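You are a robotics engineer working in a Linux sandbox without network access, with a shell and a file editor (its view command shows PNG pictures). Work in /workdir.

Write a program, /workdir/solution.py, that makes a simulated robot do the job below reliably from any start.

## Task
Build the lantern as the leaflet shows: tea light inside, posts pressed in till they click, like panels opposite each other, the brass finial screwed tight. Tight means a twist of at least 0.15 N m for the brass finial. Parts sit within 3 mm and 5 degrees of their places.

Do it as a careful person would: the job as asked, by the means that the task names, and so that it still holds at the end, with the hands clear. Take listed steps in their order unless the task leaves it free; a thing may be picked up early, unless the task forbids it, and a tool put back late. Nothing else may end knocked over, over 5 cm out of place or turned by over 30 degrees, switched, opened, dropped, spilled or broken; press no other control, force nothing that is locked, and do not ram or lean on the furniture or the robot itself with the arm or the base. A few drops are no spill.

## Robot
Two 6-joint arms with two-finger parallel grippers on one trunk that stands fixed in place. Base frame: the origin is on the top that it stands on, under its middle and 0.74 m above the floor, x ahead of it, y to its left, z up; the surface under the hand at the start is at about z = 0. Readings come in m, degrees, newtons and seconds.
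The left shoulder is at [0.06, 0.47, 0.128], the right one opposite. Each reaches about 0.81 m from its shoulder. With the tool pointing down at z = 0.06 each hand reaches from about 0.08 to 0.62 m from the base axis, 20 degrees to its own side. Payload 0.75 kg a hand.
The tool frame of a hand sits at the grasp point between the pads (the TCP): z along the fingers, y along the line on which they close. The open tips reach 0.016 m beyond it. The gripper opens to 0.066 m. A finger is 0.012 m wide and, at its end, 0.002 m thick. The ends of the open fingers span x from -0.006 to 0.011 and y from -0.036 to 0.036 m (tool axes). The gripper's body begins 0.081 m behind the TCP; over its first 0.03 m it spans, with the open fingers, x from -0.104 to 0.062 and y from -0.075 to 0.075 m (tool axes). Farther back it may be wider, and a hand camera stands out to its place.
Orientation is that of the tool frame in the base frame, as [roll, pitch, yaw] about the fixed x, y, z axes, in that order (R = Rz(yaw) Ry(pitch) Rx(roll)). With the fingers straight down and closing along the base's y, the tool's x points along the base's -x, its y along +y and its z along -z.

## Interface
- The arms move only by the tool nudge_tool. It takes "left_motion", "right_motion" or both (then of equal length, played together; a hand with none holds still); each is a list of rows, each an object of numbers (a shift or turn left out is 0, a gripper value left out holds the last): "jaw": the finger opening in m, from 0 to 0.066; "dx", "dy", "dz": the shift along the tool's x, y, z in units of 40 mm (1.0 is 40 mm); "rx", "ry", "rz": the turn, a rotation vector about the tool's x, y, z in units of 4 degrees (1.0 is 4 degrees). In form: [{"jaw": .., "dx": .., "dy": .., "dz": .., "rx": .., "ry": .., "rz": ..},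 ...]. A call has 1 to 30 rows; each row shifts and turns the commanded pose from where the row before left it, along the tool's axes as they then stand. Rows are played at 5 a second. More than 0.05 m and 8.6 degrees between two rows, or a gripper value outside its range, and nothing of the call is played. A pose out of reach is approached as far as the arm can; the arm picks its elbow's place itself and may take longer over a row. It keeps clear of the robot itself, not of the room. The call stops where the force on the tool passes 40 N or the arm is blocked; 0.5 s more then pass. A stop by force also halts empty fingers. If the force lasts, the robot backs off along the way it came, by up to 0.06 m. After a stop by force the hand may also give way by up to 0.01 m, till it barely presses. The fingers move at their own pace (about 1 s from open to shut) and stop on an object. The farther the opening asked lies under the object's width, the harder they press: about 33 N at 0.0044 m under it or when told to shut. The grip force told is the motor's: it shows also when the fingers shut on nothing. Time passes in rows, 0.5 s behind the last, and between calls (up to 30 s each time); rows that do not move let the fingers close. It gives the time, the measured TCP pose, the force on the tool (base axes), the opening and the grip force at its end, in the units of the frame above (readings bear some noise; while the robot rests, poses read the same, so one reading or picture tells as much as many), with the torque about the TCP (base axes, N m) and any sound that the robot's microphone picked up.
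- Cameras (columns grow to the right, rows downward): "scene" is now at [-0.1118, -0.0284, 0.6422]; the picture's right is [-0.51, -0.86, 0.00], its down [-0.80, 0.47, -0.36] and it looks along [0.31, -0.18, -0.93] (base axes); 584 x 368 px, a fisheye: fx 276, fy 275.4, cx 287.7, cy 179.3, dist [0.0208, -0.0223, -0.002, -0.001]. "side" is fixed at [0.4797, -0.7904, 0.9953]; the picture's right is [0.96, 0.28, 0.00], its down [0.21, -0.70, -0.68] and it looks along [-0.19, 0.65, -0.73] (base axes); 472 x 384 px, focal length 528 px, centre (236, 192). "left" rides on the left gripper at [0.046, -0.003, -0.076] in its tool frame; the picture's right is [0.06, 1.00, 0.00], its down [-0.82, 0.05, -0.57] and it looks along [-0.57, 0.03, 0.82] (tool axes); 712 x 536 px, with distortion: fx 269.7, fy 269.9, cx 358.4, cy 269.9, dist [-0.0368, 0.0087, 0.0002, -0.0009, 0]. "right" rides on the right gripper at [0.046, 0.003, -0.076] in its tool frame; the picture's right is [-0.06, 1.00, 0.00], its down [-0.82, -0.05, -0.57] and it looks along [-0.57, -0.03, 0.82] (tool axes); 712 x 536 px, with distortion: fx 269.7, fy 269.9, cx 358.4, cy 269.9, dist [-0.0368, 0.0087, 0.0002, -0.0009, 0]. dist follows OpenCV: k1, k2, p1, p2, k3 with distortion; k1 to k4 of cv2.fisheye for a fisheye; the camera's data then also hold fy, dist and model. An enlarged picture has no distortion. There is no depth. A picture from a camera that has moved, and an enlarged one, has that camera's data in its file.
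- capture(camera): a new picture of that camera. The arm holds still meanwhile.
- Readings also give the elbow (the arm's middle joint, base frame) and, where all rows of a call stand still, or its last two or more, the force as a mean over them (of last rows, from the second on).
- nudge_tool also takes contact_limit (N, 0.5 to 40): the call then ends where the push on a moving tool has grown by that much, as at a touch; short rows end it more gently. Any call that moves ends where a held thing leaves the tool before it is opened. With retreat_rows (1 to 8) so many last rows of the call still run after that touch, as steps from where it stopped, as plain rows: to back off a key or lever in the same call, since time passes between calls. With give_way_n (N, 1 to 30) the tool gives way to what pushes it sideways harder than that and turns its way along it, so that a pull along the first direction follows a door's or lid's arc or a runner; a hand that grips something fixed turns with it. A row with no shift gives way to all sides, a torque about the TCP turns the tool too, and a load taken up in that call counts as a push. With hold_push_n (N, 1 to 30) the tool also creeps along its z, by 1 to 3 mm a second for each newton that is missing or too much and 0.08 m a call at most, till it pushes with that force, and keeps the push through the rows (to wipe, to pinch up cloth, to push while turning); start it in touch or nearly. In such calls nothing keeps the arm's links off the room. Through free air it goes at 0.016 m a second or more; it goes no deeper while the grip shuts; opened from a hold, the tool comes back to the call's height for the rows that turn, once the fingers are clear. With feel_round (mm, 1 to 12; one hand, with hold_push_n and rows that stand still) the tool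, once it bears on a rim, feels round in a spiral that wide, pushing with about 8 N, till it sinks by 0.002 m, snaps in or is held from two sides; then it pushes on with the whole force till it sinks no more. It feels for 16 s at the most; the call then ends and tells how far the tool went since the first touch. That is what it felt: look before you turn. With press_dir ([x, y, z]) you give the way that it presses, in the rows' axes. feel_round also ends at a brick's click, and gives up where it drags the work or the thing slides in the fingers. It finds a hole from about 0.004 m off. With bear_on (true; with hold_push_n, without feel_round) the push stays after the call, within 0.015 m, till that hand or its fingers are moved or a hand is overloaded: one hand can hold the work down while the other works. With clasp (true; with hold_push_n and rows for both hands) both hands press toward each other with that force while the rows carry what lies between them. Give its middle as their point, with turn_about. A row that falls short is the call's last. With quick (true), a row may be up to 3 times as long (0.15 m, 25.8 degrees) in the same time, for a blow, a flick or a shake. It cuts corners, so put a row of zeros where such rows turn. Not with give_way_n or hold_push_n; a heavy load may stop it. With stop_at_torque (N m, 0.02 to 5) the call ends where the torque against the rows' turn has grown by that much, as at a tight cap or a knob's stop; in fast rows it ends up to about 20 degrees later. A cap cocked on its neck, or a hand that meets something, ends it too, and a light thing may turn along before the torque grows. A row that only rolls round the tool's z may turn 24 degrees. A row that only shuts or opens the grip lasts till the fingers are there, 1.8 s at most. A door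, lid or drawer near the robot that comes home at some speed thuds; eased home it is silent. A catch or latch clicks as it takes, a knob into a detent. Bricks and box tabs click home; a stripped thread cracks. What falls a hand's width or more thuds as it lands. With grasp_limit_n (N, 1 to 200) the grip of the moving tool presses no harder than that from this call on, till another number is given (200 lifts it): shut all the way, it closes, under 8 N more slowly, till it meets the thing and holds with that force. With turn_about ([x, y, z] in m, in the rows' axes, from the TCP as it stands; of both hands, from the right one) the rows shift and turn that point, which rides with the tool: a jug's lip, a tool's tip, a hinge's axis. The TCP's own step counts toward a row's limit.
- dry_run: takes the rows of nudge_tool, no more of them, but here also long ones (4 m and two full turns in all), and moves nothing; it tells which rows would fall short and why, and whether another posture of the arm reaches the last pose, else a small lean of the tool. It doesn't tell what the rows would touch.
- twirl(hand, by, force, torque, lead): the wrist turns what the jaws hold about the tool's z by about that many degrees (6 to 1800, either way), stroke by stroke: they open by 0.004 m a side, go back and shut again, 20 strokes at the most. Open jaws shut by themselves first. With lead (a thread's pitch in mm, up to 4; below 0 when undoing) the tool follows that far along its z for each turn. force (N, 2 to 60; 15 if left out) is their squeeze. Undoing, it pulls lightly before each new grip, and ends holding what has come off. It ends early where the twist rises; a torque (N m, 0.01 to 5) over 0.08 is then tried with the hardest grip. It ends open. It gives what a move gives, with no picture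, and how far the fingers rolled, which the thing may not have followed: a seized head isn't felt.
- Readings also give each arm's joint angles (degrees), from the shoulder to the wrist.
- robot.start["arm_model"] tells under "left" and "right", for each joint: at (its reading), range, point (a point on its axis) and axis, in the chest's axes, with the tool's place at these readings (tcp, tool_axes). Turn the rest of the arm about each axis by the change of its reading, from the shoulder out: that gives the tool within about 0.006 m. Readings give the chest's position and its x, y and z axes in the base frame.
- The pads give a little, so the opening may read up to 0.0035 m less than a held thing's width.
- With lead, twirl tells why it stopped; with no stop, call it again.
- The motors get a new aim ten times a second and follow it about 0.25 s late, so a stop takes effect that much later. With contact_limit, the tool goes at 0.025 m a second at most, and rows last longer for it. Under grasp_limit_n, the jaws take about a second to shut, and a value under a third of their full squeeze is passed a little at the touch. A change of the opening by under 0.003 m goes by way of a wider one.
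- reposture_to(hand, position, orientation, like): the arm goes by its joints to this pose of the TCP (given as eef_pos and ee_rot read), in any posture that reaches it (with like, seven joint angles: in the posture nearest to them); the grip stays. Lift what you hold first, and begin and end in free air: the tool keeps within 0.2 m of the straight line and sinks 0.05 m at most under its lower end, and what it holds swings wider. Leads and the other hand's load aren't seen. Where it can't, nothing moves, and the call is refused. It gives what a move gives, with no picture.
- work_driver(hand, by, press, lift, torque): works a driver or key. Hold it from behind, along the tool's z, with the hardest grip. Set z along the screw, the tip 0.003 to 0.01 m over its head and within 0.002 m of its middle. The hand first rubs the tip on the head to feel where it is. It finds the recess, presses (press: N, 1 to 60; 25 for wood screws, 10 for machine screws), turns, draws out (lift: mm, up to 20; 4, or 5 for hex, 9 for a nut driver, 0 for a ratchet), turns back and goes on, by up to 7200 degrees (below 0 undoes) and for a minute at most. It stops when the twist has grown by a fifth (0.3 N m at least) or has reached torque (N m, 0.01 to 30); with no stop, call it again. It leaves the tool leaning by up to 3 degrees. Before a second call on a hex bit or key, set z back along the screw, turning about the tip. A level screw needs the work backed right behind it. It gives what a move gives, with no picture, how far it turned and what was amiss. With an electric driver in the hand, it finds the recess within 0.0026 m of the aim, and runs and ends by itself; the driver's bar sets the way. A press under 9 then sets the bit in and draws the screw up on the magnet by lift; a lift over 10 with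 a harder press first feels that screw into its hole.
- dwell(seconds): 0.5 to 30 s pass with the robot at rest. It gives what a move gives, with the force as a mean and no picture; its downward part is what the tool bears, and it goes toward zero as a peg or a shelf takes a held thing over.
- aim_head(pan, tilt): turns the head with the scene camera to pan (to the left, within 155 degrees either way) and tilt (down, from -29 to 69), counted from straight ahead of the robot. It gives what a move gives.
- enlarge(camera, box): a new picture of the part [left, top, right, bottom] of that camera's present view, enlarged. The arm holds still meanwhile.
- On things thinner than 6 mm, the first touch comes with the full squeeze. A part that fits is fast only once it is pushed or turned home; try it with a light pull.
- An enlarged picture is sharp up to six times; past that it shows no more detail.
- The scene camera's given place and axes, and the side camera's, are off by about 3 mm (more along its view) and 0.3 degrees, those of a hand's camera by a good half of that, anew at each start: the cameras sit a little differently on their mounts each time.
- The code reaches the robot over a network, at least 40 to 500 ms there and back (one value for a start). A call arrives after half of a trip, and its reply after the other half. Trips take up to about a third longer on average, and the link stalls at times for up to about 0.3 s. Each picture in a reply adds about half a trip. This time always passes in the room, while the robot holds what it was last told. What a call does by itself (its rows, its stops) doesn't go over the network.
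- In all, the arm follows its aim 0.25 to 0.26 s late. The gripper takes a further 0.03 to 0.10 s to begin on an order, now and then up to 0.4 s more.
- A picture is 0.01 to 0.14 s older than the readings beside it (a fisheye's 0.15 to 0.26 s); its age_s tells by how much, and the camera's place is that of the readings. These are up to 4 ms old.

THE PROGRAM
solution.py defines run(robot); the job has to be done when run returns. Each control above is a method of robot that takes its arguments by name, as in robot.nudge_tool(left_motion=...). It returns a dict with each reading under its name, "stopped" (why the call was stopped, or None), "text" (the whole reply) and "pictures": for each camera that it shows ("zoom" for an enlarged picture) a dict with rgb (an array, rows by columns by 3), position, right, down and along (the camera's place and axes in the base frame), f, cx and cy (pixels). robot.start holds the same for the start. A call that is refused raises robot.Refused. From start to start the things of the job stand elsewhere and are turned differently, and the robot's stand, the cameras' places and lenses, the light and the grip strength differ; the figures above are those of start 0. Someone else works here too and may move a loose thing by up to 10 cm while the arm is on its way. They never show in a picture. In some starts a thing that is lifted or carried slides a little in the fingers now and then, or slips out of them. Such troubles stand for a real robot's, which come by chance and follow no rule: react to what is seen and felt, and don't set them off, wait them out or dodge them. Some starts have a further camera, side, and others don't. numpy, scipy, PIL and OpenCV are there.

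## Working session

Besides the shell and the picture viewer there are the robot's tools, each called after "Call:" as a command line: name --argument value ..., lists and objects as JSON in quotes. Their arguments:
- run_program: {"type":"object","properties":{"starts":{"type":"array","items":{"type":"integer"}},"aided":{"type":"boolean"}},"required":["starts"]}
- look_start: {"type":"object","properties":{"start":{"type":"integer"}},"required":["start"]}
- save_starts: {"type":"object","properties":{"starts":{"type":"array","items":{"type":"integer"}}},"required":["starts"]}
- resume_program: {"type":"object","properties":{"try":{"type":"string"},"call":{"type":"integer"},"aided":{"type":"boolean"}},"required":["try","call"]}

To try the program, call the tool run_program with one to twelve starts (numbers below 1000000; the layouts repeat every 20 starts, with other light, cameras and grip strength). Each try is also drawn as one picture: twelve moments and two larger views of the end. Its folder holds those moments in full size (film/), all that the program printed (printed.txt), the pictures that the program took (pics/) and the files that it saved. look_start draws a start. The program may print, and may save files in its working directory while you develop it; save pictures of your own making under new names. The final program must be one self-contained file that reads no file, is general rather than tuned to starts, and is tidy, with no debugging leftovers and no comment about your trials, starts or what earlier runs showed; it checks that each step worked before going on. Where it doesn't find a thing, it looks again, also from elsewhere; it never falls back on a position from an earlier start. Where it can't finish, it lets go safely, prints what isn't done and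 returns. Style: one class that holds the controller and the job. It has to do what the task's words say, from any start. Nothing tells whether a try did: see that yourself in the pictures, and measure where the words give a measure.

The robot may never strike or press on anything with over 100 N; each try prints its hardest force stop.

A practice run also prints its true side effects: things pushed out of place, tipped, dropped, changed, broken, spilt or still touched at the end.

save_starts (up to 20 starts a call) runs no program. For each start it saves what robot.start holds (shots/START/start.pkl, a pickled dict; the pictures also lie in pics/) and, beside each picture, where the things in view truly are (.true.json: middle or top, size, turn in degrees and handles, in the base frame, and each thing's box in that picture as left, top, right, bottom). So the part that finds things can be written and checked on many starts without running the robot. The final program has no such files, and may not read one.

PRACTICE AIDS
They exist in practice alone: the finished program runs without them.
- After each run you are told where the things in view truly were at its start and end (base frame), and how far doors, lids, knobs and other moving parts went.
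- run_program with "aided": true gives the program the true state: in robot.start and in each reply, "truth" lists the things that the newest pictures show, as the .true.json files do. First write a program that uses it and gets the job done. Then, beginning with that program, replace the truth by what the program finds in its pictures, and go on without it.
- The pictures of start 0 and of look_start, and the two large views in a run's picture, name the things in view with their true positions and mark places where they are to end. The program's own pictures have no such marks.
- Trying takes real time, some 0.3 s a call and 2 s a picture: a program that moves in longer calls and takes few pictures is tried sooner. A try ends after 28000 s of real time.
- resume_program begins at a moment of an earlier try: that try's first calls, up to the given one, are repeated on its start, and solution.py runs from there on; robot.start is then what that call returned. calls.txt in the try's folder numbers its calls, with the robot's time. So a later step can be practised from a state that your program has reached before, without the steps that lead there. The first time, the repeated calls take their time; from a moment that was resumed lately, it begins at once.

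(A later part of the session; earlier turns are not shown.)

View /workdir/out/s918.png

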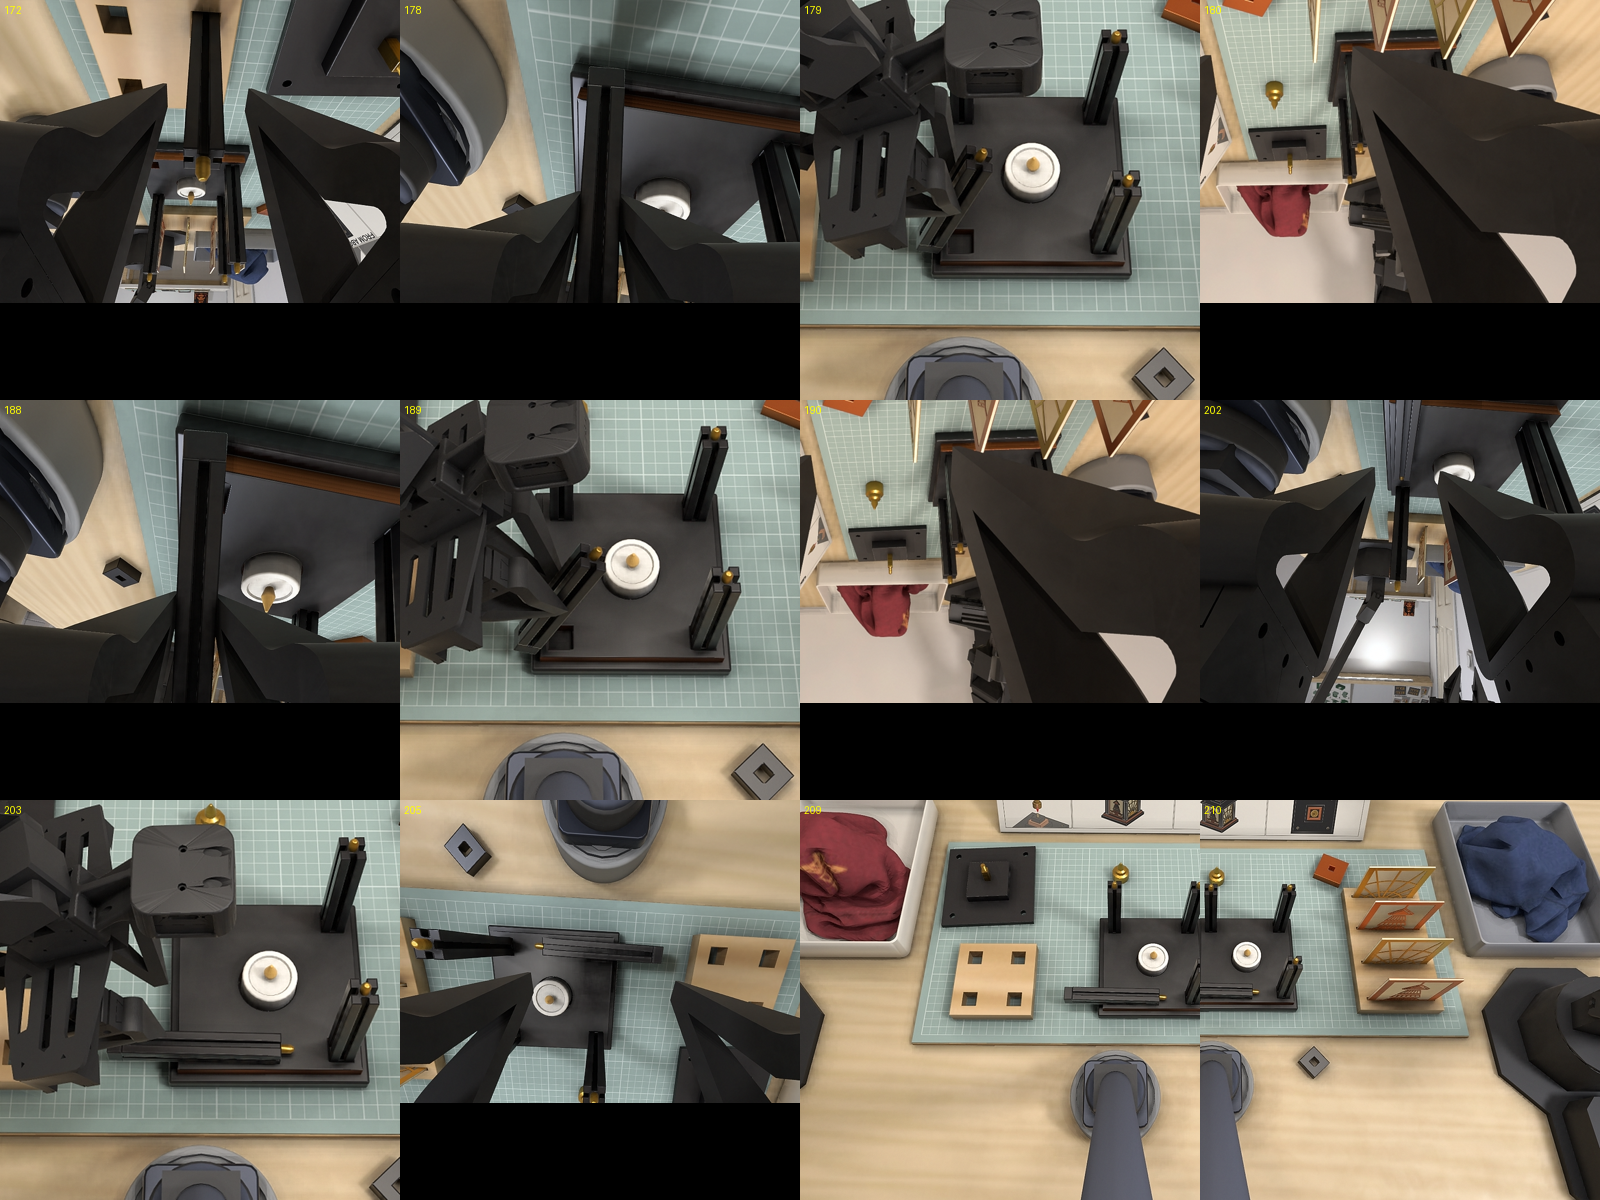

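```bash
cd /workdir; ls dev; cat runs/043_start918/pics/178_zoom.json; echo; cat runs/043_start918/pics/179_zoom.json; echo; sed -n '1010,1140p' solution.py; sed -n '1426,1472p' solution.py
```

```text
build.sh
devtail.py
dives.py
dives2.py
dv.py
e1.py
e10.py
e11.py
e12.py
e13.py
e14.py
e15.py
e16.py
e17.py
e18.py
e2.py
e3.py
e4.py
e5.py
e6.py
e7.py
e8.py
e9.py
ed.py
f1.py
fin.py
final.py
final_v1.py
final_v2.py
final_v3.py
g1.py
g2.py
g3.py
geo.py
gripf.py
hmm.py
k1.py
k10.py
k11.py
k12.py
k13.py
k14.py
k15.py
k16.py
k17.py
k18.py
k19.py
k2.py
k20.py
k3.py
k4.py
k5.py
k6.py
k7.py
k8.py
k9.py
kin.py
lay.py
lg.py
loc.py
m1.py
m2.py
m3.py
m4.py
m5.py
m6.py
m7.py
main.py
main_force.py
meas.py
mock.py
n.sh
ov.py
p1.py
p1s.sh
ped.py
ph.py
pr.py
pre.py
r1.py
rel.py
roofs.py
sags.py
seq.py
slides.py
src_bak_0245
src_bak_0430
src_bak_0545
src_bak_0700
src_bak_0720
src_bak_1000
src_bak_1240
src_bak_1410
src_bak_1510
src_bak_1640
src_bak_1725
steps.py
sumr.py
t1.py
t2.py
t3.py
t4.py
taps.py
trig.py
truth.py
tw.py
tw2.py
tw3.py
xi.py
xlib.py
xs.py
zs.py
{"position": [0.1279, 0.0849, 0.1473], "right": [0.9914, 0.0206, -0.1292], "down": [0.1242, -0.4615, 0.8785], "along": [-0.0415, -0.887, -0.46], "f": 419.6, "cx": 350.3, "cy": 439.4, "age_s": 0.087}
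{"position": [-0.0956, 0.0001, 0.6494], "right": [0.0015, -1.0, 0.0], "down": [-0.8825, -0.0013, -0.4703], "along": [0.4703, 0.0007, -0.8825], "f": 1398.8, "cx": 241.4, "cy": 120.6, "age_s": 0.16}
                self.park(other)

    # ------------------------------------------------------------------------ looking

    def look(self, camera, target, span):
        """An enlarged picture, so many pixels of the plain one wide, around a place."""
        plain = self.plain[camera]
        height, width = plain["rgb"].shape[:2]
        lens = self.scene if camera == "scene" else self.tool(camera) @ self.arms[camera].mount
        half = np.array([span, span if camera == "scene" else span * height / width]) / 2
        middle = np.clip(raw_pixels(plain, carry(inverse(lens), [target]))[0], half, np.array([width, height]) - half)
        box = [int(round(edge)) for edge in np.r_[middle - half, middle + half]]
        picture = self.ask("enlarge", camera=camera, box=box)["pictures"]["zoom"]
        view = SimpleNamespace(rgb=picture["rgb"], f=picture["f"], lens=lens, located=False,
                               centre=np.array([picture["cx"], picture["cy"]]) - 0.5)
        if camera != "scene":
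            read = lens_pose(picture)
            view.lens = self.warp(camera, self.lens_frames(camera, read)) @ read
            sure = len(self.arms[camera].sightings) >= 3
            found = not self.parked(camera) and locate(view, 0 if sure else 3)
            if found and (not sure or (abs(gap(view.lens, found.lens)) < [4 * MM] * 3 + [DEG] * 3).all()):
                self.calibrate(camera, read, found.lens, found.covariance)
                self.mat_colours.setdefault(camera, found.colour)
                view.lens, view.located = found.lens, True
        view.tones = edge_image(view)
        view.colours = colour_masks(view, self.mat_colours.get(camera, self.mat_colours.get("scene", 0)))
        view.robot = [solid for hand in HANDS for solid in self.arm_solids(hand, hand != camera)]
        return view

    def screen(self, name, views):
        """Notes in each picture what may hide a part."""
        others = self.fixtures() + self.part_solids([name])
        for view in views:
            view.screens = others + view.robot
        return views

    def measure(self, name, guess, spread, views):
        """Fits a part to pictures, and judges by its edges and its colour whether it is really there."""
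        form = self.parts[name].shape
        seen = fit(form, guess, spread, self.screen(name, views))
        loose = form.colour and self.parts[name].seat is None
        seen.share = share_of(form.colour, carry(seen.pose, form.body), views) if loose else 1
        telling = form.colour in ("copper", "brass") and seen.share > 0.75
        seen.there = seen.match > (0.17 if telling else 0.24 if seen.share > 0.4 else 0.37) and seen.points > 30
        return seen

    def find_board(self):
        """Finds the green mat in the scene camera's view, and with its grid the camera's true pose."""
        for pan, tilt in ((0, 62), (12, 56), (-12, 66)):
            self.ask("aim_head", pan=pan, tilt=tilt)
            self.plain["scene"] = self.ask("capture", camera="scene")["pictures"]["scene"]
            self.scene = read = lens_pose(self.plain["scene"])
            view = self.look("scene", on_plane(read, UP)[0], 280)
            logs = np.log(cv2.GaussianBlur(view.rgb.astype(np.float32), (0, 0), 2) + 8)
            green = (logs[..., 1] - logs[..., 0]) * (logs[..., 1] > np.log(60)) - (logs[..., 1] <= np.log(60))
            green = np.clip(green, *np.percentile(green, (35, 92))).astype(np.float32)
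            cells = level_grid(0.5, 0.6, 0.004, MAT)
            pattern = bare_mat(cells[90:185, 65:235], UP * 99).astype(np.float32)
            trials = []
            for yaw in range(-15, 16, 3):
                frame = pose((0.3, 0, 0), (0, 0, yaw))
                flat = sample(green, pixels(view, carry(frame, cells)))
                _, score, _, (column, row) = cv2.minMaxLoc(cv2.matchTemplate(flat, pattern, cv2.TM_CCOEFF))
                trials.append((score, yaw, frame @ pose(((row - 90) * 0.004, (column - 65) * 0.004, 0))))
            view.lens = inverse(max(trials)[2]) @ read
            found = locate(view, 2)
            if found:
                self.scene, self.mat_colours["scene"] = found.lens, found.colour
                origin = on_plane(read, unit(inverse(self.scene)[:3, 3]), 0.0)[0]
                self.stand = inverse(pose(origin, (0, 0, yaw_of(read @ inverse(self.scene)))))
                if self.measure("base", pose(UP * MAT), doubt((2, 2, 0.1), (0.05, 0.05, 1)), [self.overview()]).there:
                    return
        raise Unfinished("the board is not in sight")

    def overview(self):
        return self.look("scene", np.array([-0.02, 0, 0]), 280)

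    def scene_views(self):
        return [self.look("scene", np.array([-0.02, y, 0]), 180) for y in (0.17, -0.17)]

    def peer(self, spot):
        """A picture of a spot from above, by the hand that gets there most easily."""
        solids, skin = self.fixtures() + self.part_solids(), self.hand_skin(WIDEST)
        options = [(self.strain(hand, tool, 0.01, 0.01, skin, solids, 3) + height * 12 + tilt / 50, hand, tool)
                   for hand in HANDS if self.arms[hand].held is None
                   for height in (0.17, 0.25) for tilt in (-15, 0) for yaw in range(-120, 121, 30)
                   for tool in [grasp(yaw, tilt, spot * [1, 1, 0] + carry(pose(turn=(0, 0, yaw)), (0.02, 0, height)))]]
        strain, hand, tool = min(options, key=lambda option: option[0])
        if strain == np.inf:
            return []
        self.make_room(hand)
        self.travel(hand, tool, WIDEST)
        return [self.look(hand, spot, 480)]

    def floors(self, name):
        """The level solids on which a part may have come to rest and be seen."""
        flat = [other for other in ("base", "roof") if self.parts[name].shape.colour != "black"
                and other in self.parts and self.parts[other].pose is not None]
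        return [BOARD, HOLDER, RACK] + [solid for other in flat
                                        for solid in placed(SHAPES[other].solids[:2], self.parts[other].pose)]

    def search(self, name, views):
        """The best fit of a part in its holder or where the pictures show its colour, or None."""
        form, home, floors, fits = self.parts[name].shape, self.parts[name].home, self.floors(name), []
        if home is not None:
            seen = self.measure(name, home, doubt((1.5, 1.5, 0.3), (2, 2, 2)), views)
            if seen.there or form.colour is None:
                return seen
        for places in likely_places(form, self.screen(name, views), floors):
            close = sorted(views, key=lambda view: -shown(view, places[0][0] + form.body).sum() * view.f
                           / np.linalg.norm(view.lens[:3, 3] - places[0][0]))[:3]
            for spot, yaw, lean in places:
                guesses = [resting(form, spot, yaw, lean, 0, floors)]
                rim = carry(guesses[0], form.solids[0].corners)
                heights = floor_at(rim, floors)
                if not lean and np.ptp(heights) > 0:
                    down = np.round(unit((rim - rim.mean(0)).T @ (heights.mean() - heights) * [1, 1, 0]))
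                    bearing = np.arctan2(down[1], down[0]) / DEG
                    slope = np.ptp(heights) / np.ptp(rim @ down) / DEG
                    guesses += [resting(form, spot, bearing, slope * share, yaw - bearing, floors)
                                for share in (1, 1.6)]
                tilt = 3 if lean or len(guesses) > 1 else 0.3
                for guess in guesses:
                    spread = doubt((3.5, 3.5, tilt / 2), (tilt, tilt, 8), about=guess[:3, :3] @ form.middle)
                    fits.append(self.measure(name, guess, spread, close))
            best = max(fits, key=lambda seen: seen.there + seen.match * (1 + seen.share))
            if best.there:
                return self.measure(name, best.pose, doubt((1, 1, 0.5), (1, 1, 2)), views)
        return max(fits, key=lambda seen: seen.match * seen.share, default=None)

    def find(self, name, views=()):
    def landmark(self):
        """The part that tells where the seats are: the base, or the roof once that is on."""
        return "base" if self.parts["roof"].seat is None else "roof"

    def measure_lantern(self, views):
        """Measures where the seats are.  If the roof has jumped off its pegs, they are taken to have gone with it."""
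        name, base = self.landmark(), self.parts["base"]
        part = self.parts[name]
        guesses = [(part.pose, doubt((size, size, 0.3 if name == "roof" else 0.1), (0.07, 0.07, size)))
                   for size in (1.5, 4)]
        if name == "roof":
            guesses += [(raised(base.home @ part.seat, height), doubt((size, size, 2), (1.5, 1.5, 3)))
                        for height, size in ((0, 2), (0.008, 3), (0.008, 7))]
        fits = []
        for guess, spread in guesses:
            if not any(seen.there and seen.match > 0.3 for seen in fits):
                fits.append(self.measure(name, guess, spread, views))
        seen = max(fits, key=lambda each: each.there + each.match + 0.03 * (each is fits[0]))
        if seen.there:
            self.move_base(seen.pose @ inverse(part.seat))
            base.home = base.home if self.roof_off() else base.pose

    def roof_off(self):
        frame = self.parts["base"].pose
        return frame[2, 3] > MAT + 0.004 or lean_of(frame) > 2.5

    def side_views(self, hand):
        """A picture by the other, parked hand, with its pose trued up by the lantern; none if that doesn't show."""
        view, known = self.look(HANDS[hand == "left"], UP * 0.125, 240), self.parts[self.landmark()].pose
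        spread = doubt((2, 2, 2), (0.6, 0.6, 0.6), about=(view.lens - known)[:3, 3])
        seen = self.measure(self.landmark(), known, spread, [view])
        view.lens = known @ inverse(seen.pose) @ view.lens
        return [view] * bool(seen.there)

    def inspect(self, hand):
        """Measures the held part and its seat in the same pictures."""
        part = self.parts[self.arms[hand].held]
        if not self.holding(hand):
            raise Mishap(f"the {part.kind} has slipped")
        part.pose = self.tool(hand) @ part.hold
        foot = part.pose[:3, 3]
        views = [self.look(hand, foot, 440), self.look("scene", foot * [0.5, 0.5, 1] + UP * 0.02, 110)]
        self.measure_lantern(views)
        self.measure_hold(hand, views + self.side_views(hand))

    def seat(self):
        """Where the part whose turn it is belongs."""
```

```bash
cd /workdir; cat src/b_vision.py | sed -n '1,260p'; nproc
```

```text
# ---------------------------------------------------------------------------- pictures

def lens_pose(picture):
    result = pose(picture["position"])
    axes = np.array([picture["right"], picture["down"], picture["along"]]).T
    result[:3, :3] = Rotation.from_matrix(axes).as_matrix()
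    return result


def raw_pixels(picture, local):
    """Where points in the camera's frame lie in its plain, distorted picture."""
    side = np.linalg.norm(local[:, :2], axis=1, keepdims=True) + 1e-9
    angle = np.arctan2(side, local[:, 2:])
    first, second = picture.get("dist", (0, 0))[:2]
    radius = angle if picture.get("model") == "fisheye" else np.tan(np.minimum(angle, 1.1))
    radius = radius * (1 + first * radius ** 2 + second * radius ** 4)
    return local[:, :2] / side * radius * picture["f"] + [picture["cx"], picture["cy"]]


def pixels(view, points):
    local = (points - view.lens[:3, 3]) @ view.lens[:3, :3]
    return local[..., :2] / np.maximum(local[..., 2:], 1e-3) * view.f + view.centre


def rays(view, spots):
    flat = (spots - view.centre) / view.f
    return unit(np.concatenate([flat, np.ones_like(flat[..., :1])], -1))


def on_plane(lens, directions, height=MAT):
    """Where rays of the camera meet a level plane, and after what length."""
    directions = directions @ lens[:3, :3].T
    lengths = (height - lens[2, 3]) / np.minimum(directions[..., 2], -1e-3)
    return lens[:3, 3] + directions * lengths[..., None], lengths


def sample(image, spots):
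    spots = spots.astype(np.float32)
    return cv2.remap(image, spots[..., 0], spots[..., 1], cv2.INTER_LINEAR, borderMode=cv2.BORDER_REPLICATE)


def within(view, spots, margin=3):
    return ((spots > margin) & (spots < np.array(view.rgb.shape[1::-1]) - 1 - margin)).all(-1)


def disc(size):
    return cv2.getStructuringElement(cv2.MORPH_ELLIPSE, (int(size) | 1,) * 2)


def bare_mat(points, eye, margin=0.0):
    """Which points of the mat's plane are mat that the board's own fittings leave in sight."""
    def inside(where, solid, extra):
        low, high = solid.corners.min(0)[:2], solid.corners.max(0)[:2]
        return ((where[..., :2] > low - extra) & (where[..., :2] < high + extra)).all(-1)
    bare = inside(points, BOARD, -margin)
    for solid in (SHAPES["base"].solids[0], HOLDER, RACK):
        for share in (0, 0.018 / (eye[2] - MAT)):
            bare &= ~inside(points + (eye - points) * share, solid, margin)
    return bare


def grid_lines(view):
    """Rays to points on the mat's bright lines, which way each line runs, their weights, and rays to the mat."""
    height, width = view.rgb.shape[:2]
    logs = np.log(view.rgb.astype(np.float32) + 8)
    coarse = rays(view, np.stack(np.meshgrid(np.arange(2, width, 4), np.arange(2, height, 4)), -1))
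    ground, lengths = on_plane(view.lens, coarse)
    smooth = cv2.GaussianBlur(logs, (0, 0), 1.5)
    green, light = smooth[..., 1] - smooth[..., 0], smooth[..., 1]
    likely = bare_mat(ground, view.lens[:3, 3], 0.005) & (light[2::4, 2::4] > np.log(60))
    if likely.sum() < 50:
        return None
    level = np.percentile(green[2::4, 2::4][likely], 70)
    usual = np.median(light[2::4, 2::4][likely & (green[2::4, 2::4] > level - 0.03)])
    blur = max(1.0, view.f * 0.01 / np.median(lengths[likely]) / 14)
    mat = ((green > level - 0.06) & (light > usual - 0.5)).astype(np.uint8)
    mat = cv2.morphologyEx(mat, cv2.MORPH_CLOSE, disc(3 * blur))
    row, column = np.nonzero(cv2.erode(mat, disc(6 * blur)))
    grey = cv2.GaussianBlur(logs.mean(-1), (0, 0), blur)
    gx, gy, xx, yy, xy = [cv2.Sobel(grey, cv2.CV_32F, a, b)[row, column] / scale
                          for a, b, scale in ((1, 0, 8), (0, 1, 8), (2, 0, 4), (0, 2, 4), (1, 1, 4))]
    spread = np.hypot((xx - yy) / 2, xy)
    bend = (xx + yy) / 2 - spread
    angle = 0.5 * np.arctan2(-2 * xy, yy - xx)
    across = np.c_[np.cos(angle), np.sin(angle)]
    offset = across * (-(gx * across[:, 0] + gy * across[:, 1]) / np.minimum(bend, -1e-9))[:, None]
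    crest = np.flatnonzero((bend * blur ** 2 < -0.006) & (abs(offset).max(1) < 0.55) & (spread > -0.3 * bend))
    if len(crest) < 200:
        return None
    crest = np.random.default_rng(0).permutation(crest)[:6000]
    spots = np.c_[column, row][crest] + offset[crest]
    directions = rays(view, spots)
    planes = unit(np.cross(directions, rays(view, spots + across[crest, ::-1] * [-1, 1]))) @ view.lens[:3, :3].T
    square = abs(planes[:, :2]).min(1) < 0.22
    weights = np.minimum(bend[crest] / np.median(bend[crest]), 2.0)
    plain = cv2.erode(mat, disc(3))[2::4, 2::4] > 0
    return SimpleNamespace(rays=directions[square], axes=abs(planes[square, :2]).argmax(1), weights=weights[square],
                           blur=blur, mat=coarse[plain], colour=np.median(smooth[2::4, 2::4][plain], 0))


def off_grid(values, axes):
    return (values - GRID_START[axes] + PITCH[axes] / 2) % PITCH[axes] - PITCH[axes] / 2


def grow_grid(view, lines, patch, middle):
    """Fits the camera's pose to a patch of grid lines and then, as it gets surer, to all of them."""
    each, axes = np.arange(len(lines.axes)), lines.axes
    ground = on_plane(view.lens, lines.rays)[0]
    warps = np.stack(np.meshgrid(*[np.arange(-0.16, 0.161, 0.02)] * 2), -1).reshape(-1, 2)
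    goal = np.zeros(len(axes))
    for axis in (0, 1):
        chosen = patch & (axes == axis)
        spans = (warps + np.eye(2)[axis]) @ (ground[chosen] - middle)[:, :2].T
        waves = np.exp(2j * np.pi * spans / PITCH[axis]) @ lines.weights[chosen]
        best = abs(waves).argmax()
        start = middle[axis] - off_grid(middle[axis] + np.angle(waves[best]) / 2 / np.pi * PITCH[axis], axis)
        goal[chosen] = start + spans[best]
    patch = patch & (abs(off_grid(goal, axes)) < 0.002)
    goal -= off_grid(goal, axes)
    lens, prior = view.lens, np.diag([0.02 ** -2] * 3 + [0.07 ** -2] * 3)
    certainty = prior
    for turn in range(14):
        ground, lengths = on_plane(lens, lines.rays)
        reach = ground - lens[:3, 3]
        pull = np.eye(3)[axes]
        pull[:, 2] = -reach[each, axes] / np.minimum(reach[:, 2], -0.005)
        slopes = np.c_[pull, np.cross(reach, pull)]
        noise = np.linalg.norm(pull, axis=1) * lengths / view.f * lines.blur
        if turn < 3:
            errors = ground[each, axes] - goal
            weights = patch / (1 + (errors / 0.003) ** 2)
        else:
            errors = off_grid(ground[each, axes], axes)
            doubt = (slopes @ np.linalg.inv(certainty) * slopes).sum(1)
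            weights = (doubt < MM ** 2) / (1 + errors ** 2 / ((0.6 * noise) ** 2 + doubt)) ** 2
        weights = weights * lines.weights / noise ** 2
        certainty = slopes.T @ (slopes * weights[:, None]) + prior
        lens = moved(lens, -np.linalg.solve(certainty, slopes.T @ (weights * errors) + prior @ gap(view.lens, lens)))
    return lens, np.linalg.inv(certainty), np.mean(abs(errors) < np.minimum(0.8 * noise, MM))


def locate(view, squares=0):
    """The camera's true pose and its covariance, from the mat's grid, and the mat's colour as it sees it.

    The pose in view.lens must be right to half a square, or to so many squares more; then the mat's outline decides.
    """
    lines = grid_lines(view)
    if lines is None or len(lines.axes) < 150:
        return None
    ground, lengths = on_plane(view.lens, lines.rays)
    seeds = ground[::max(1, len(ground) // 60)]
    near = np.linalg.norm(ground - seeds[:, None], axis=2) < 0.025
    merits = np.minimum(*[near @ (lines.weights * (lines.axes == axis) * lengths) for axis in (0, 1)])
    for _ in range(4):
        best = merits.argmax()
        lens, covariance, agreeing = grow_grid(view, lines, near[best], seeds[best])
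        if agreeing > 0.7:
            break
        merits = merits * (np.linalg.norm(seeds - seeds[best], axis=1) > 0.03)
    else:
        return None
    if squares:
        mat = on_plane(lens, lines.mat[::max(1, len(lines.mat) // 3000)])[0]
        steps = range(-squares, squares + 1)
        shifts = np.array([(x * PITCH[0], y * PITCH[1], 0) for x in steps for y in steps])
        lens[:3, 3] += shifts[np.argmax([bare_mat(mat + shift, lens[:3, 3] + shift).sum() for shift in shifts])]
    return SimpleNamespace(lens=lens, covariance=covariance, colour=lines.colour)


def edge_image(view):
    """The picture without the grid's thin lines, in tones whose steps weigh alike in light and shade."""
    line = view.f * 0.0011 / max(view.lens[2, 3] * 1.2, 0.1) + 2.5
    tones = cv2.GaussianBlur(np.sqrt(view.rgb.astype(np.float32) + 4), (0, 0), 0.7)
    return cv2.morphologyEx(tones, cv2.MORPH_OPEN, disc(line))


def colour_masks(view, mat):
    """Where the picture has each of the kit's colours, judged against the mat's."""
    logs = np.log(cv2.GaussianBlur(view.rgb.astype(np.float32), (0, 0), 1) + 8) - mat
    light, red, yellow = logs.mean(-1), logs[..., 0] - logs[..., 1], logs[..., 1] - logs[..., 2]
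    masks = {"white": (light > -0.45) & (abs(red - 0.125) < 0.055) & (abs(yellow - 0.015) < 0.06),
             "black": (light < -0.55) & (abs(red - 0.19) < 0.15) & (yellow < 0.35),
             "copper": (red > 0.45) & (yellow < 1.15 * red),
             "brass": (yellow > 0.33) & (yellow > 1.4 * red)}
    return {colour: mask.astype(np.float32) for colour, mask in masks.items()}


def shown(view, points):
    """Which of some points the picture shows."""
    result = within(view, pixels(view, points))
    result[result] = in_sight(points[result], view.lens[:3, 3], view.screens)
    return result


def share_of(colour, points, views):
    """How many of the points that the pictures show have a colour, as a share; a half if too few are shown."""
    hits = np.concatenate([sample(view.colours[colour], pixels(view, points)[None])[0, shown(view, points)]
                           for view in views])
    return hits.mean() if len(hits) >= 12 else 0.5


def likely_places(form, views, floors):
    """Spots, bearings and leans at which the shape would cover a patch of its colour, the likeliest first."""
    shapes = [(yaw, 0) for yaw in np.arange(0, 360 / form.turns, 15)]
    shapes += [(yaw, lean) for lean in form.lies for yaw in range(0, 360, 15)]
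    cells = level_grid(0.28, 0.42, 0.004, 0.0)
    cells[..., 2] = floor_at(cells, floors) + min(0.55 * form.solids[0].corners[:, 2].max(), 0.014)
    votes, counts = np.zeros(cells.shape[:2]), 0.3
    for view in views:
        clear = cv2.erode(shown(view, cells).astype(np.float32), disc(3))
        votes, counts = votes + clear * (sample(view.colours[form.colour], pixels(view, cells)) - 0.4), counts + clear
    scores = []
    for yaw, lean in shapes:
        frame, fine = resting(form, np.zeros(3), yaw, lean), np.zeros((220, 220), np.uint8)
        for solid in form.solids:
            cv2.fillConvexPoly(fine, cv2.convexHull(np.int32(carry(frame, solid.corners)[:, 1::-1] / MM + 110.5)), 1)
        around = cv2.dilate(fine, disc(25)) - cv2.dilate(fine, disc(9))
        inside, around = [cv2.resize(16.0 * mask / mask.sum(), (55, 55), interpolation=cv2.INTER_AREA)
                          for mask in (fine, around)]
        scores.append(cv2.filter2D(votes / counts, -1, inside) - cv2.filter2D(votes.clip(0) / counts, -1, around))
    scores, places = np.array(scores), []
    while len(places) < 3 and scores.max() > 0.08:
        spot = cells[np.unravel_index(scores.argmax(), scores.shape)[1:]]
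        near = np.linalg.norm((cells - spot)[..., :2], axis=-1) < 0.02 + np.ptp(form.corners, axis=0).max() / 2
        best = scores[:, near].max(1)
        upright = sum(lean == 0 for _, lean in shapes)
        order = [*np.argsort(-best[:upright])[:2], *upright + np.argsort(-best[upright:])[:6]]
        places.append([(cells[near][scores[each, near].argmax()], *shapes[each]) for each in order])
        scores[:, near] = 0
    return places


def edges_near(view, form, frame, spread):
    """For each edge point of a shape in sight: the picture's steps across it, and how the pose moves it."""
    eye = view.lens[:3, 3]
    local_eye = carry(inverse(frame), eye)
    facing = np.einsum("nkj,nj->nk", form.faces, unit(local_eye - form.points))
    crease = (form.faces[:, 0] * form.faces[:, 1]).sum(1)
    drawn = (facing.max(1) > 0) & ((facing.min(1) < 0) | (crease < 0.6) | (crease > 0.9999))
    points = carry(frame, form.points)
    chosen = np.flatnonzero(drawn & within(view, pixels(view, points)))
    chosen = chosen[in_sight(form.points[chosen], local_eye, form.solids)]
    chosen = chosen[in_sight(points[chosen], eye, view.screens)]
    if len(chosen) < 8:
        return None
    points, outline = points[chosen], facing[chosen].min(1) < 0
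    spots = pixels(view, points)
    along = unit(pixels(view, points + form.tangents[chosen] @ frame[:3, :3].T * 1e-4) - spots)
    across = along[:, ::-1] * [1, -1]
    pull = np.stack([((pixels(view, points + 1e-5 * axis) - spots) * across).sum(1) / 1e-5 for axis in np.eye(3)], 1)
    slopes = np.c_[pull, np.cross(points - frame[:3, 3], pull)]
    reach = int(np.clip(3 * np.linalg.norm(slopes @ spread, axis=1).max(), 5, 70))
    offsets = np.arange(-reach - 2, reach + 3)
    line = spots[:, None] + offsets[:, None] * across[:, None]
    profile = sum(sample(view.tones, line + shift * along[:, None]) for shift in (-2, 0, 2)) / 3
    steps = np.sqrt(((profile[:, 2:] - profile[:, :-2]) ** 2).mean(2))
    before, here, after = steps[:, :-2], steps[:, 1:-1], steps[:, 2:]
    places = offsets[2:-2] + (before - after) / np.minimum(2 * (before + after - 2 * here), -1e-6)
2
```

```bash
cd /workdir; sed -n '260,330p' src/b_vision.py; cat dev/devtail.py | head -120; cat dev/slides.py; sed -n '684,725p' solution.py; grep -n "^POST\|\"post\"" solution.py | head; ls runs/041_start8*/ | head -20; ls runs | grep -E "^0(39|40|41)" | tr '\n' ' '
```

```text
    places = offsets[2:-2] + (before - after) / np.minimum(2 * (before + after - 2 * here), -1e-6)
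    strengths = np.where(outline[:, None], here / (here + 1.5), 0.4 * here / (here + 0.4))
    outward = np.sign((pull * (form.faces[chosen].sum(1) @ frame[:3, :3].T)).sum(1))
    brighter = (profile[:, 3:-1] - profile[:, 1:-3]).sum(2) * outward[:, None] > 0
    if form.colour == "black":
        strengths = np.where(brighter | ~outline[:, None], strengths, np.minimum(strengths, 0.25))
    strengths = strengths * ((here >= before) & (here > after))
    best = np.argsort(-strengths / (1 + (offsets[2:-2] / reach) ** 2), 1)[:, :4]
    return slopes, np.take_along_axis(places, best, 1).clip(-99, 99), np.take_along_axis(strengths, best, 1)


def fit(form, guess, spread, views):
    """The pose near the guess at which the shape's edges lie on the pictures' edges.

    The columns of spread are the likely errors of the guess.  A random search that narrows down comes first and
    least squares end it.  The result holds the pose, how well the edges match (0 to 1) and the covariance.
    """
    random = np.random.default_rng(0)
    mean, root = np.zeros(6), np.eye(6)
    for stage in range(5):
        frame, start = moved(guess, spread @ mean), mean
        found = [edges_near(view, form, frame, spread @ root) for view in views]
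        found = [each for each in found if each]
        if not found:
            return SimpleNamespace(pose=guess, match=0.0, points=0, covariance=spread @ spread.T)
        slopes, places, strengths = [np.concatenate(column) for column in zip(*found)]
        slopes = slopes @ spread
        if stage < 3:
            some = random.permutation(len(slopes))[:300]
            for _ in range(3):
                trials = mean + random.standard_normal((300, 6)) @ root.T
                slack = 1.0 + 0.4 * np.linalg.norm(slopes[some] @ root, axis=1)
                misses = (((trials - start) @ slopes[some].T)[..., None] - places[some]) / slack[:, None]
                scores = (strengths[some] / (1 + misses ** 2)).max(2).mean(1) - 0.002 * (trials ** 2).sum(1)
                best = trials[np.argsort(-scores)[:20]]
                mean = best.mean(0)
                root = np.linalg.cholesky(0.85 * np.cov(best.T) + 0.15 * root @ root.T)
            continue
        for _ in range(4):
            misses = places - (slopes @ (mean - start))[:, None]
            votes = strengths / (1 + (misses / 1.2) ** 2) ** 2
            nearest = votes.argmax(1)[:, None]
            weights = np.take_along_axis(votes * strengths, nearest, 1)[:, 0]
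            certainty = slopes.T @ (slopes * weights[:, None]) * 0.5 + np.eye(6)
            pull = 0.5 * slopes.T @ (weights * np.take_along_axis(misses, nearest, 1)[:, 0]) - mean
            mean = mean + np.linalg.solve(certainty, pull)
        root = np.linalg.cholesky(np.linalg.inv(certainty))
    return SimpleNamespace(pose=moved(guess, spread @ mean), points=len(slopes),
                           match=(strengths / (1 + (misses / 1.5) ** 2)).max(1).mean(),
                           covariance=spread @ root @ root.T @ spread.T)


def doubt(shifts, turns, axes=np.eye(4), about=(0, 0, 0)):
    """A spread for fit(): errors in mm and degrees along some axes, turning about a point beside the origin."""
    spread = np.zeros((6, 6))
    spread[:3, :3] = axes[:3, :3] * np.array(shifts) * MM
    spread[3:, 3:] = axes[:3, :3] * np.array(turns) * DEG
    spread[:3, 3:] = np.cross(about, spread[3:, 3:].T).T
    return spread


import pickle, time, os
class Dev(Lantern):
    log=[]; count=0; t0=time.time()
    def ask(self,control,**kw):
        try: r=super().ask(control,**kw)
        finally: Dev.count+=1
        Dev.log.append(dict(n=Dev.count,name=control,kw=kw,r={k:v for k,v in r.items() if k!='pictures'},aim={h:a.aim.copy() for h,a in self.arms.items()}))
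        if r.get('stopped'): self.note('STOP',control,r['stopped'])
        if r.get('heard'): self.note('HEARD',r['heard'])
        return r
    def note(self,*a): print(f"[{Dev.count} {self.readings['clock']:.0f}s]",*a,file=open('notes.txt','a'))
    def check(self,tag):
        pickle.dump({k:v for k,v in self.__dict__.items() if k not in('robot','note') and not callable(v)},open(f'ck_{tag}.pkl','wb')); self.note('checkpoint',tag)
    def restore(self,path):
        self.__dict__.update(pickle.load(open(path,'rb'))); self.readings.update(self.robot.start)
    def measure(self,name,guess,spread,views):
        r=super().measure(name,guess,spread,views)
        self.note('fit',name,mm(r.pose),'d',gmm(guess,r.pose),round(float(r.match),2),round(float(r.share),2),r.points,'' if r.there else '**')
        if not self.quiet: sheet([draw(v,[(self.parts[name].shape,r.pose)],crop=400) for v in views],len(views),f'fit_{Dev.count:03d}_{name.replace(" ","")}.png')
        return r
    quiet=False
    def search(self,name,views):
        self.quiet=True; note=self.note; self.note=lambda *a: None
        try: r=super().search(name,views)
        finally: self.quiet=False; del self.note
        self.note('SEARCH',name,len(views),*((mm(r.pose),round(float(r.match),2),round(float(r.share),2),r.points,r.there) if r else ()))
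        if r: sheet([draw(v,[(self.parts[name].shape,r.pose)],crop=300) for v in views[-4:]],4,f'search_{Dev.count:03d}_{name.replace(" ","")}.png')
        return r
    def keep_track(self):
        self.quiet=True
        try: super().keep_track()
        finally: self.quiet=False
    def tr(self,names=('brass finial','lantern roof','lantern base')):
        if 'truth' not in self.readings: return ''
        r=self.ask('capture',camera='scene'); T={t['name']:t for t in r['truth']}
        return [(np.round(np.array(T[n]['centre'])*1000).astype(int).tolist(),int(T[n].get('yaw'))) for n in names if n in T]
    def dump(self): pickle.dump(Dev.log,open('log.pkl','wb')); print('real',round(time.time()-Dev.t0))
def run(robot):
    x=Dev(robot)
    try: main(x)
    except Exception:
        import traceback; x.note('CRASH',traceback.format_exc()); print('CRASH')
    finally: x.dump()
def resumed(robot,path):
    x=Dev.__new__(Dev); x.robot=robot; x.restore(path); return x
import sys,re,glob,pickle,numpy as np
for d in sorted(glob.glob(f'runs/{sys.argv[1]}_start*')):
    L=pickle.load(open(d+'/log.pkl','rb')); N=[re.sub(r'\s+',' ',l).replace('[ ','[') for l in open(d+'/notes.txt')]
    held=None; out=[]; seen=set(); first={}
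    for i,l in enumerate(N):
        m=re.search(r'PLAN (.*?) (left|right)',l)
        if m: name=m.group(1); held=None
        if 'gripped' in l: held=name
        m=re.match(r'\[(\d+) \S+ fit (.*?) \[(.*?)\] d \[(.*?)\] (\S+)',l)
        if m and m.group(2)==held and not any('SEATED' in k for k in N[i:i+4]) and m.group(1) not in seen:
            seen.add(m.group(1)); v=np.array([float(t) for t in m.group(4).split()])
            if np.linalg.norm(v[:3])>2.5 or np.linalg.norm(v[3:])>3.5: out.append(f"{m.group(1)}:{held} {v.round(0).astype(int).tolist()} {m.group(5)}")
    print(d[-3:],'; '.join(out))
    def __init__(self, robot):
        self.robot = robot
        self.readings = dict(robot.start)
        self.plain = dict(robot.start["pictures"])
        self.stand = np.eye(4)
        self.scene = None
        self.mat_colours = {}
        self.parts = {}
        self.steps = list(STEPS)
        self.sounds = Counter()
        self.clicks = 0
        self.idle_twists = []
        self.twist = 0
        self.plan_in_hand = None
        self.setbacks = Counter()
        self.arms = {hand: self.describe_arm(hand) for hand in HANDS}

    def ask(self, control, **arguments):
        reply = getattr(self.robot, control)(**arguments)
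        self.readings.update(reply)
        heard = Counter({sound: str(reply.get("heard", "")).count(sound) for sound in ("snap", "pop")})
        self.sounds += heard
        self.clicks = int(np.clip(self.clicks + heard["snap"] - heard["pop"], 0, len(CORNERS)))
        return reply

    # ------------------------------------------------------------------------ the arms' model

    def describe_arm(self, hand):
        model = self.robot.start["arm_model"][hand]
        points = np.array([model["point"][joint] for joint in (1, 3, 5)] + [model["tcp"]])
        upper, fore, tool = np.linalg.norm(np.diff(points, axis=0), axis=1)
        errors = np.tile([0.8 * MM] * 3 + [0.1 * DEG] * 3, (8, 1))
        errors[0], errors[7] = [5 * MM] * 3 + [0.6 * DEG] * 3, [1.7 * MM] * 3 + [0.2 * DEG] * 3
        errors[6] *= 0.1
        errors[1:7, 3:] += JOINT_AXES * DEG
        read = self.read_pose(hand)
        return SimpleNamespace(shoulder=points[0] + self.readings["chest position"], lengths=(upper, fore, tool),
                               mount=inverse(read) @ lens_pose(self.plain[hand]), aim=read, planned=None,
                               sag=np.zeros(6), way=np.zeros(6),
                               error_sizes=errors.ravel(), errors=np.zeros((8, 6)), sightings=[], held=None)

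    def read_pose(self, hand):
233:    "post": shape([prism(0, 116, 16), prism(116, 121, 6.2, 12), prism(121, 124, 6.2, 12, top=2.5)],
255:    ("tea light", (0, 0, 12), 0), *[("post", (x, y, 12), 0) for x, y in SOCKETS],
285:POST_HOLES = [pose((x * MM, y * MM, MAT)) for x in (5, -50) for y in (225, 170)]
1178:        for name, kind, homes in (("post", "post", POST_HOLES), ("panel", "tree panel", PANEL_SLOTS)):
1304:        if lean_of(start) > LYING and part.kind != "post":
1337:        leans = [0] if lean < LYING else [lean] if part.kind == "post" else [max(0, lean - 94), *[lean] * again]
1682:                    if part.kind == "post":
1874:            if kind == "post":
1890:            way = self.slip_in if kind in ("tea light", "post") else self.tip_on if "step" in kind else self.tap_in
runs/041_start814/:
calls.txt
ck_0.pkl
ck_1.pkl
ck_10.pkl
ck_11.pkl
ck_12.pkl
ck_2.pkl
ck_3.pkl
ck_4.pkl
ck_5.pkl
ck_6.pkl
ck_7.pkl
ck_8.pkl
ck_9.pkl
film
film.png
fit_006_base.png
fit_022_base.png
fit_022_panel1.png
039_start800 039_start801 039_start802 039_start803 039_start804 039_start806 040_start805 040_start807 040_start808 040_start809 040_start810 040_start811 040_start812 040_start813 040_start815 040_start816 040_start817 040_start821 041_start814 041_start818 041_start819 041_start822 041_start824 041_start827 041_start831 041_start832 041_start833 041_start835 041_start836 041_start852 
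```

```bash
cd /workdir; sed -n '1,135p' solution.py
```

```text
"""Builds the art deco lantern of the leaflet with two arms.

All places are kept in the board's frame: its origin lies on the table under the middle of the
lantern, its axes run along the grid that is printed on the mat.  That grid tells where each camera
truly is, and so also how the arms' readings err.  Parts are found by fitting the edges of their
known shapes to the pictures.  Lengths are in metres and angles in degrees, unless said otherwise.
"""
from collections import Counter
from types import SimpleNamespace

import cv2
import numpy as np
from scipy.spatial.transform import Rotation

MM = 0.001
DEG = np.pi / 180
UP = np.array([0.0, 0.0, 1.0])
HANDS = ("left", "right")
CORNERS = ((1, -1), (-1, -1), (1, 1), (-1, 1))


# ---------------------------------------------------------------------------- poses

def pose(at=(0, 0, 0), turn=(0, 0, 0)):
    """The pose with this origin, turned by this rotation vector."""
    result = np.eye(4)
    result[:3, :3] = cv2.Rodrigues(np.array(turn, float) * DEG)[0]
    result[:3, 3] = at
    return result


def inverse(frame):
    result = np.eye(4)
    result[:3, :3] = frame[:3, :3].T
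    result[:3, 3] = -frame[:3, 3] @ frame[:3, :3]
    return result


def carry(frame, points):
    """Points given in a frame, in the axes in which the frame is given."""
    return np.asarray(points) @ frame[:3, :3].T + frame[:3, 3]


def gap(start, end):
    """Shift and turn (radians) from one pose to another, along the outer axes."""
    turn = Rotation.from_matrix(end[:3, :3] @ start[:3, :3].T).as_rotvec()
    return np.r_[end[:3, 3] - start[:3, 3], turn]


def moved(frame, step):
    """The pose after a step as gap() gives it."""
    result = pose(turn=np.asarray(step[3:]) / DEG) @ frame
    result[:3, 3] = frame[:3, 3] + step[:3]
    return result


def raised(frame, height):
    return pose(UP * height) @ frame


def turned(frame, turns):
    """The frame turned about its own z in so many even steps."""
    return [frame @ pose(turn=(0, 0, yaw)) for yaw in np.arange(turns) * 360 / turns]


def yaw_of(frame):
    return np.arctan2(frame[1, 0] - frame[0, 1], frame[0, 0] + frame[1, 1]) / DEG


def lean_of(frame):
    return np.arccos(np.clip(frame[2, 2], -1, 1)) / DEG


def unit(vectors):
    return vectors / (np.linalg.norm(vectors, axis=-1, keepdims=True) + 1e-12)


# ---------------------------------------------------------------------------- shapes, drawn in mm

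def ring(z, width, sides=4, at=(0, 0), depth=None):
    angles = (np.arange(sides) + 0.5) * 2 * np.pi / sides
    radius = 0.5 / np.cos(np.pi / sides)
    return np.c_[at[0] + width * radius * np.cos(angles),
                 at[1] + (depth or width) * radius * np.sin(angles), np.full(sides, z)] * MM


def loft(low, high):
    """The convex solid between two rings.  Its edges hold both ends and both faces' normals."""
    def ahead(points):
        return np.roll(points, -1, 0)
    sides = unit(np.cross(ahead(low) - low, high - low))
    top = np.tile(unit(np.cross(high[1] - high[0], high[2] - high[1])), (len(low), 1))
    normals = np.r_[sides, top[:1], -top[:1]]
    corners = np.r_[low, high]
    edges = np.r_[np.stack([low, ahead(low), sides, -top], 1), np.stack([high, ahead(high), sides, top], 1),
                  np.stack([low, high, sides, np.roll(sides, 1, 0)], 1)]
    return SimpleNamespace(corners=corners, edges=edges,
                           planes=np.c_[normals, -(corners @ normals.T).max(0)])


def prism(low, high, width, sides=4, at=(0, 0), top=None):
    return loft(ring(low, width, sides, at), ring(high, top or width, sides, at))


def lathe(sides, *profile):
    """Solids stacked along a profile of heights and widths; where two meet flush, they share one edge."""
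    solids = [prism(low, high, width, sides, top=top)
              for (low, width), (high, top) in zip(profile, profile[1:]) if high > low]
    for below, above in list(zip(solids, solids[1:]))[::-1]:
        if np.allclose(below.corners[sides:], above.corners[:sides]):
            below.edges[sides:2 * sides, 3] = above.edges[:sides, 2]
            above.edges = above.edges[sides:]
    return solids


def block(xs, ys, zs):
    return loft(*[ring(z, xs[1] - xs[0], 4, (np.mean(xs), np.mean(ys)), ys[1] - ys[0]) for z in zs])


def marks(points, normal=UP, closed=True):
    """Lines that show on a face, such as the rim of a hole."""
    normals = np.tile(normal, (len(points), 1))
    return np.stack([points, np.roll(points, -1, 0), normals, normals], 1)[:None if closed else -1]


def along_edges(edges, spacing):
    """Evenly spread points on edges, and the edge of each."""
    counts = np.maximum(np.linalg.norm(edges[:, 1] - edges[:, 0], axis=1) / spacing, 1).astype(int)
    shares = np.concatenate([(np.arange(count) + 0.5) / count for count in counts])
    edges = np.repeat(edges, counts, 0)
    return edges[:, 0] + shares[:, None] * (edges[:, 1] - edges[:, 0]), edges


def shape(solids, lines=(), spacing=2, colour=None, lies=(), **facts):
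    """A thing made of convex solids: points on its edges and in its body for the cameras, and a skin for clearances."""
```

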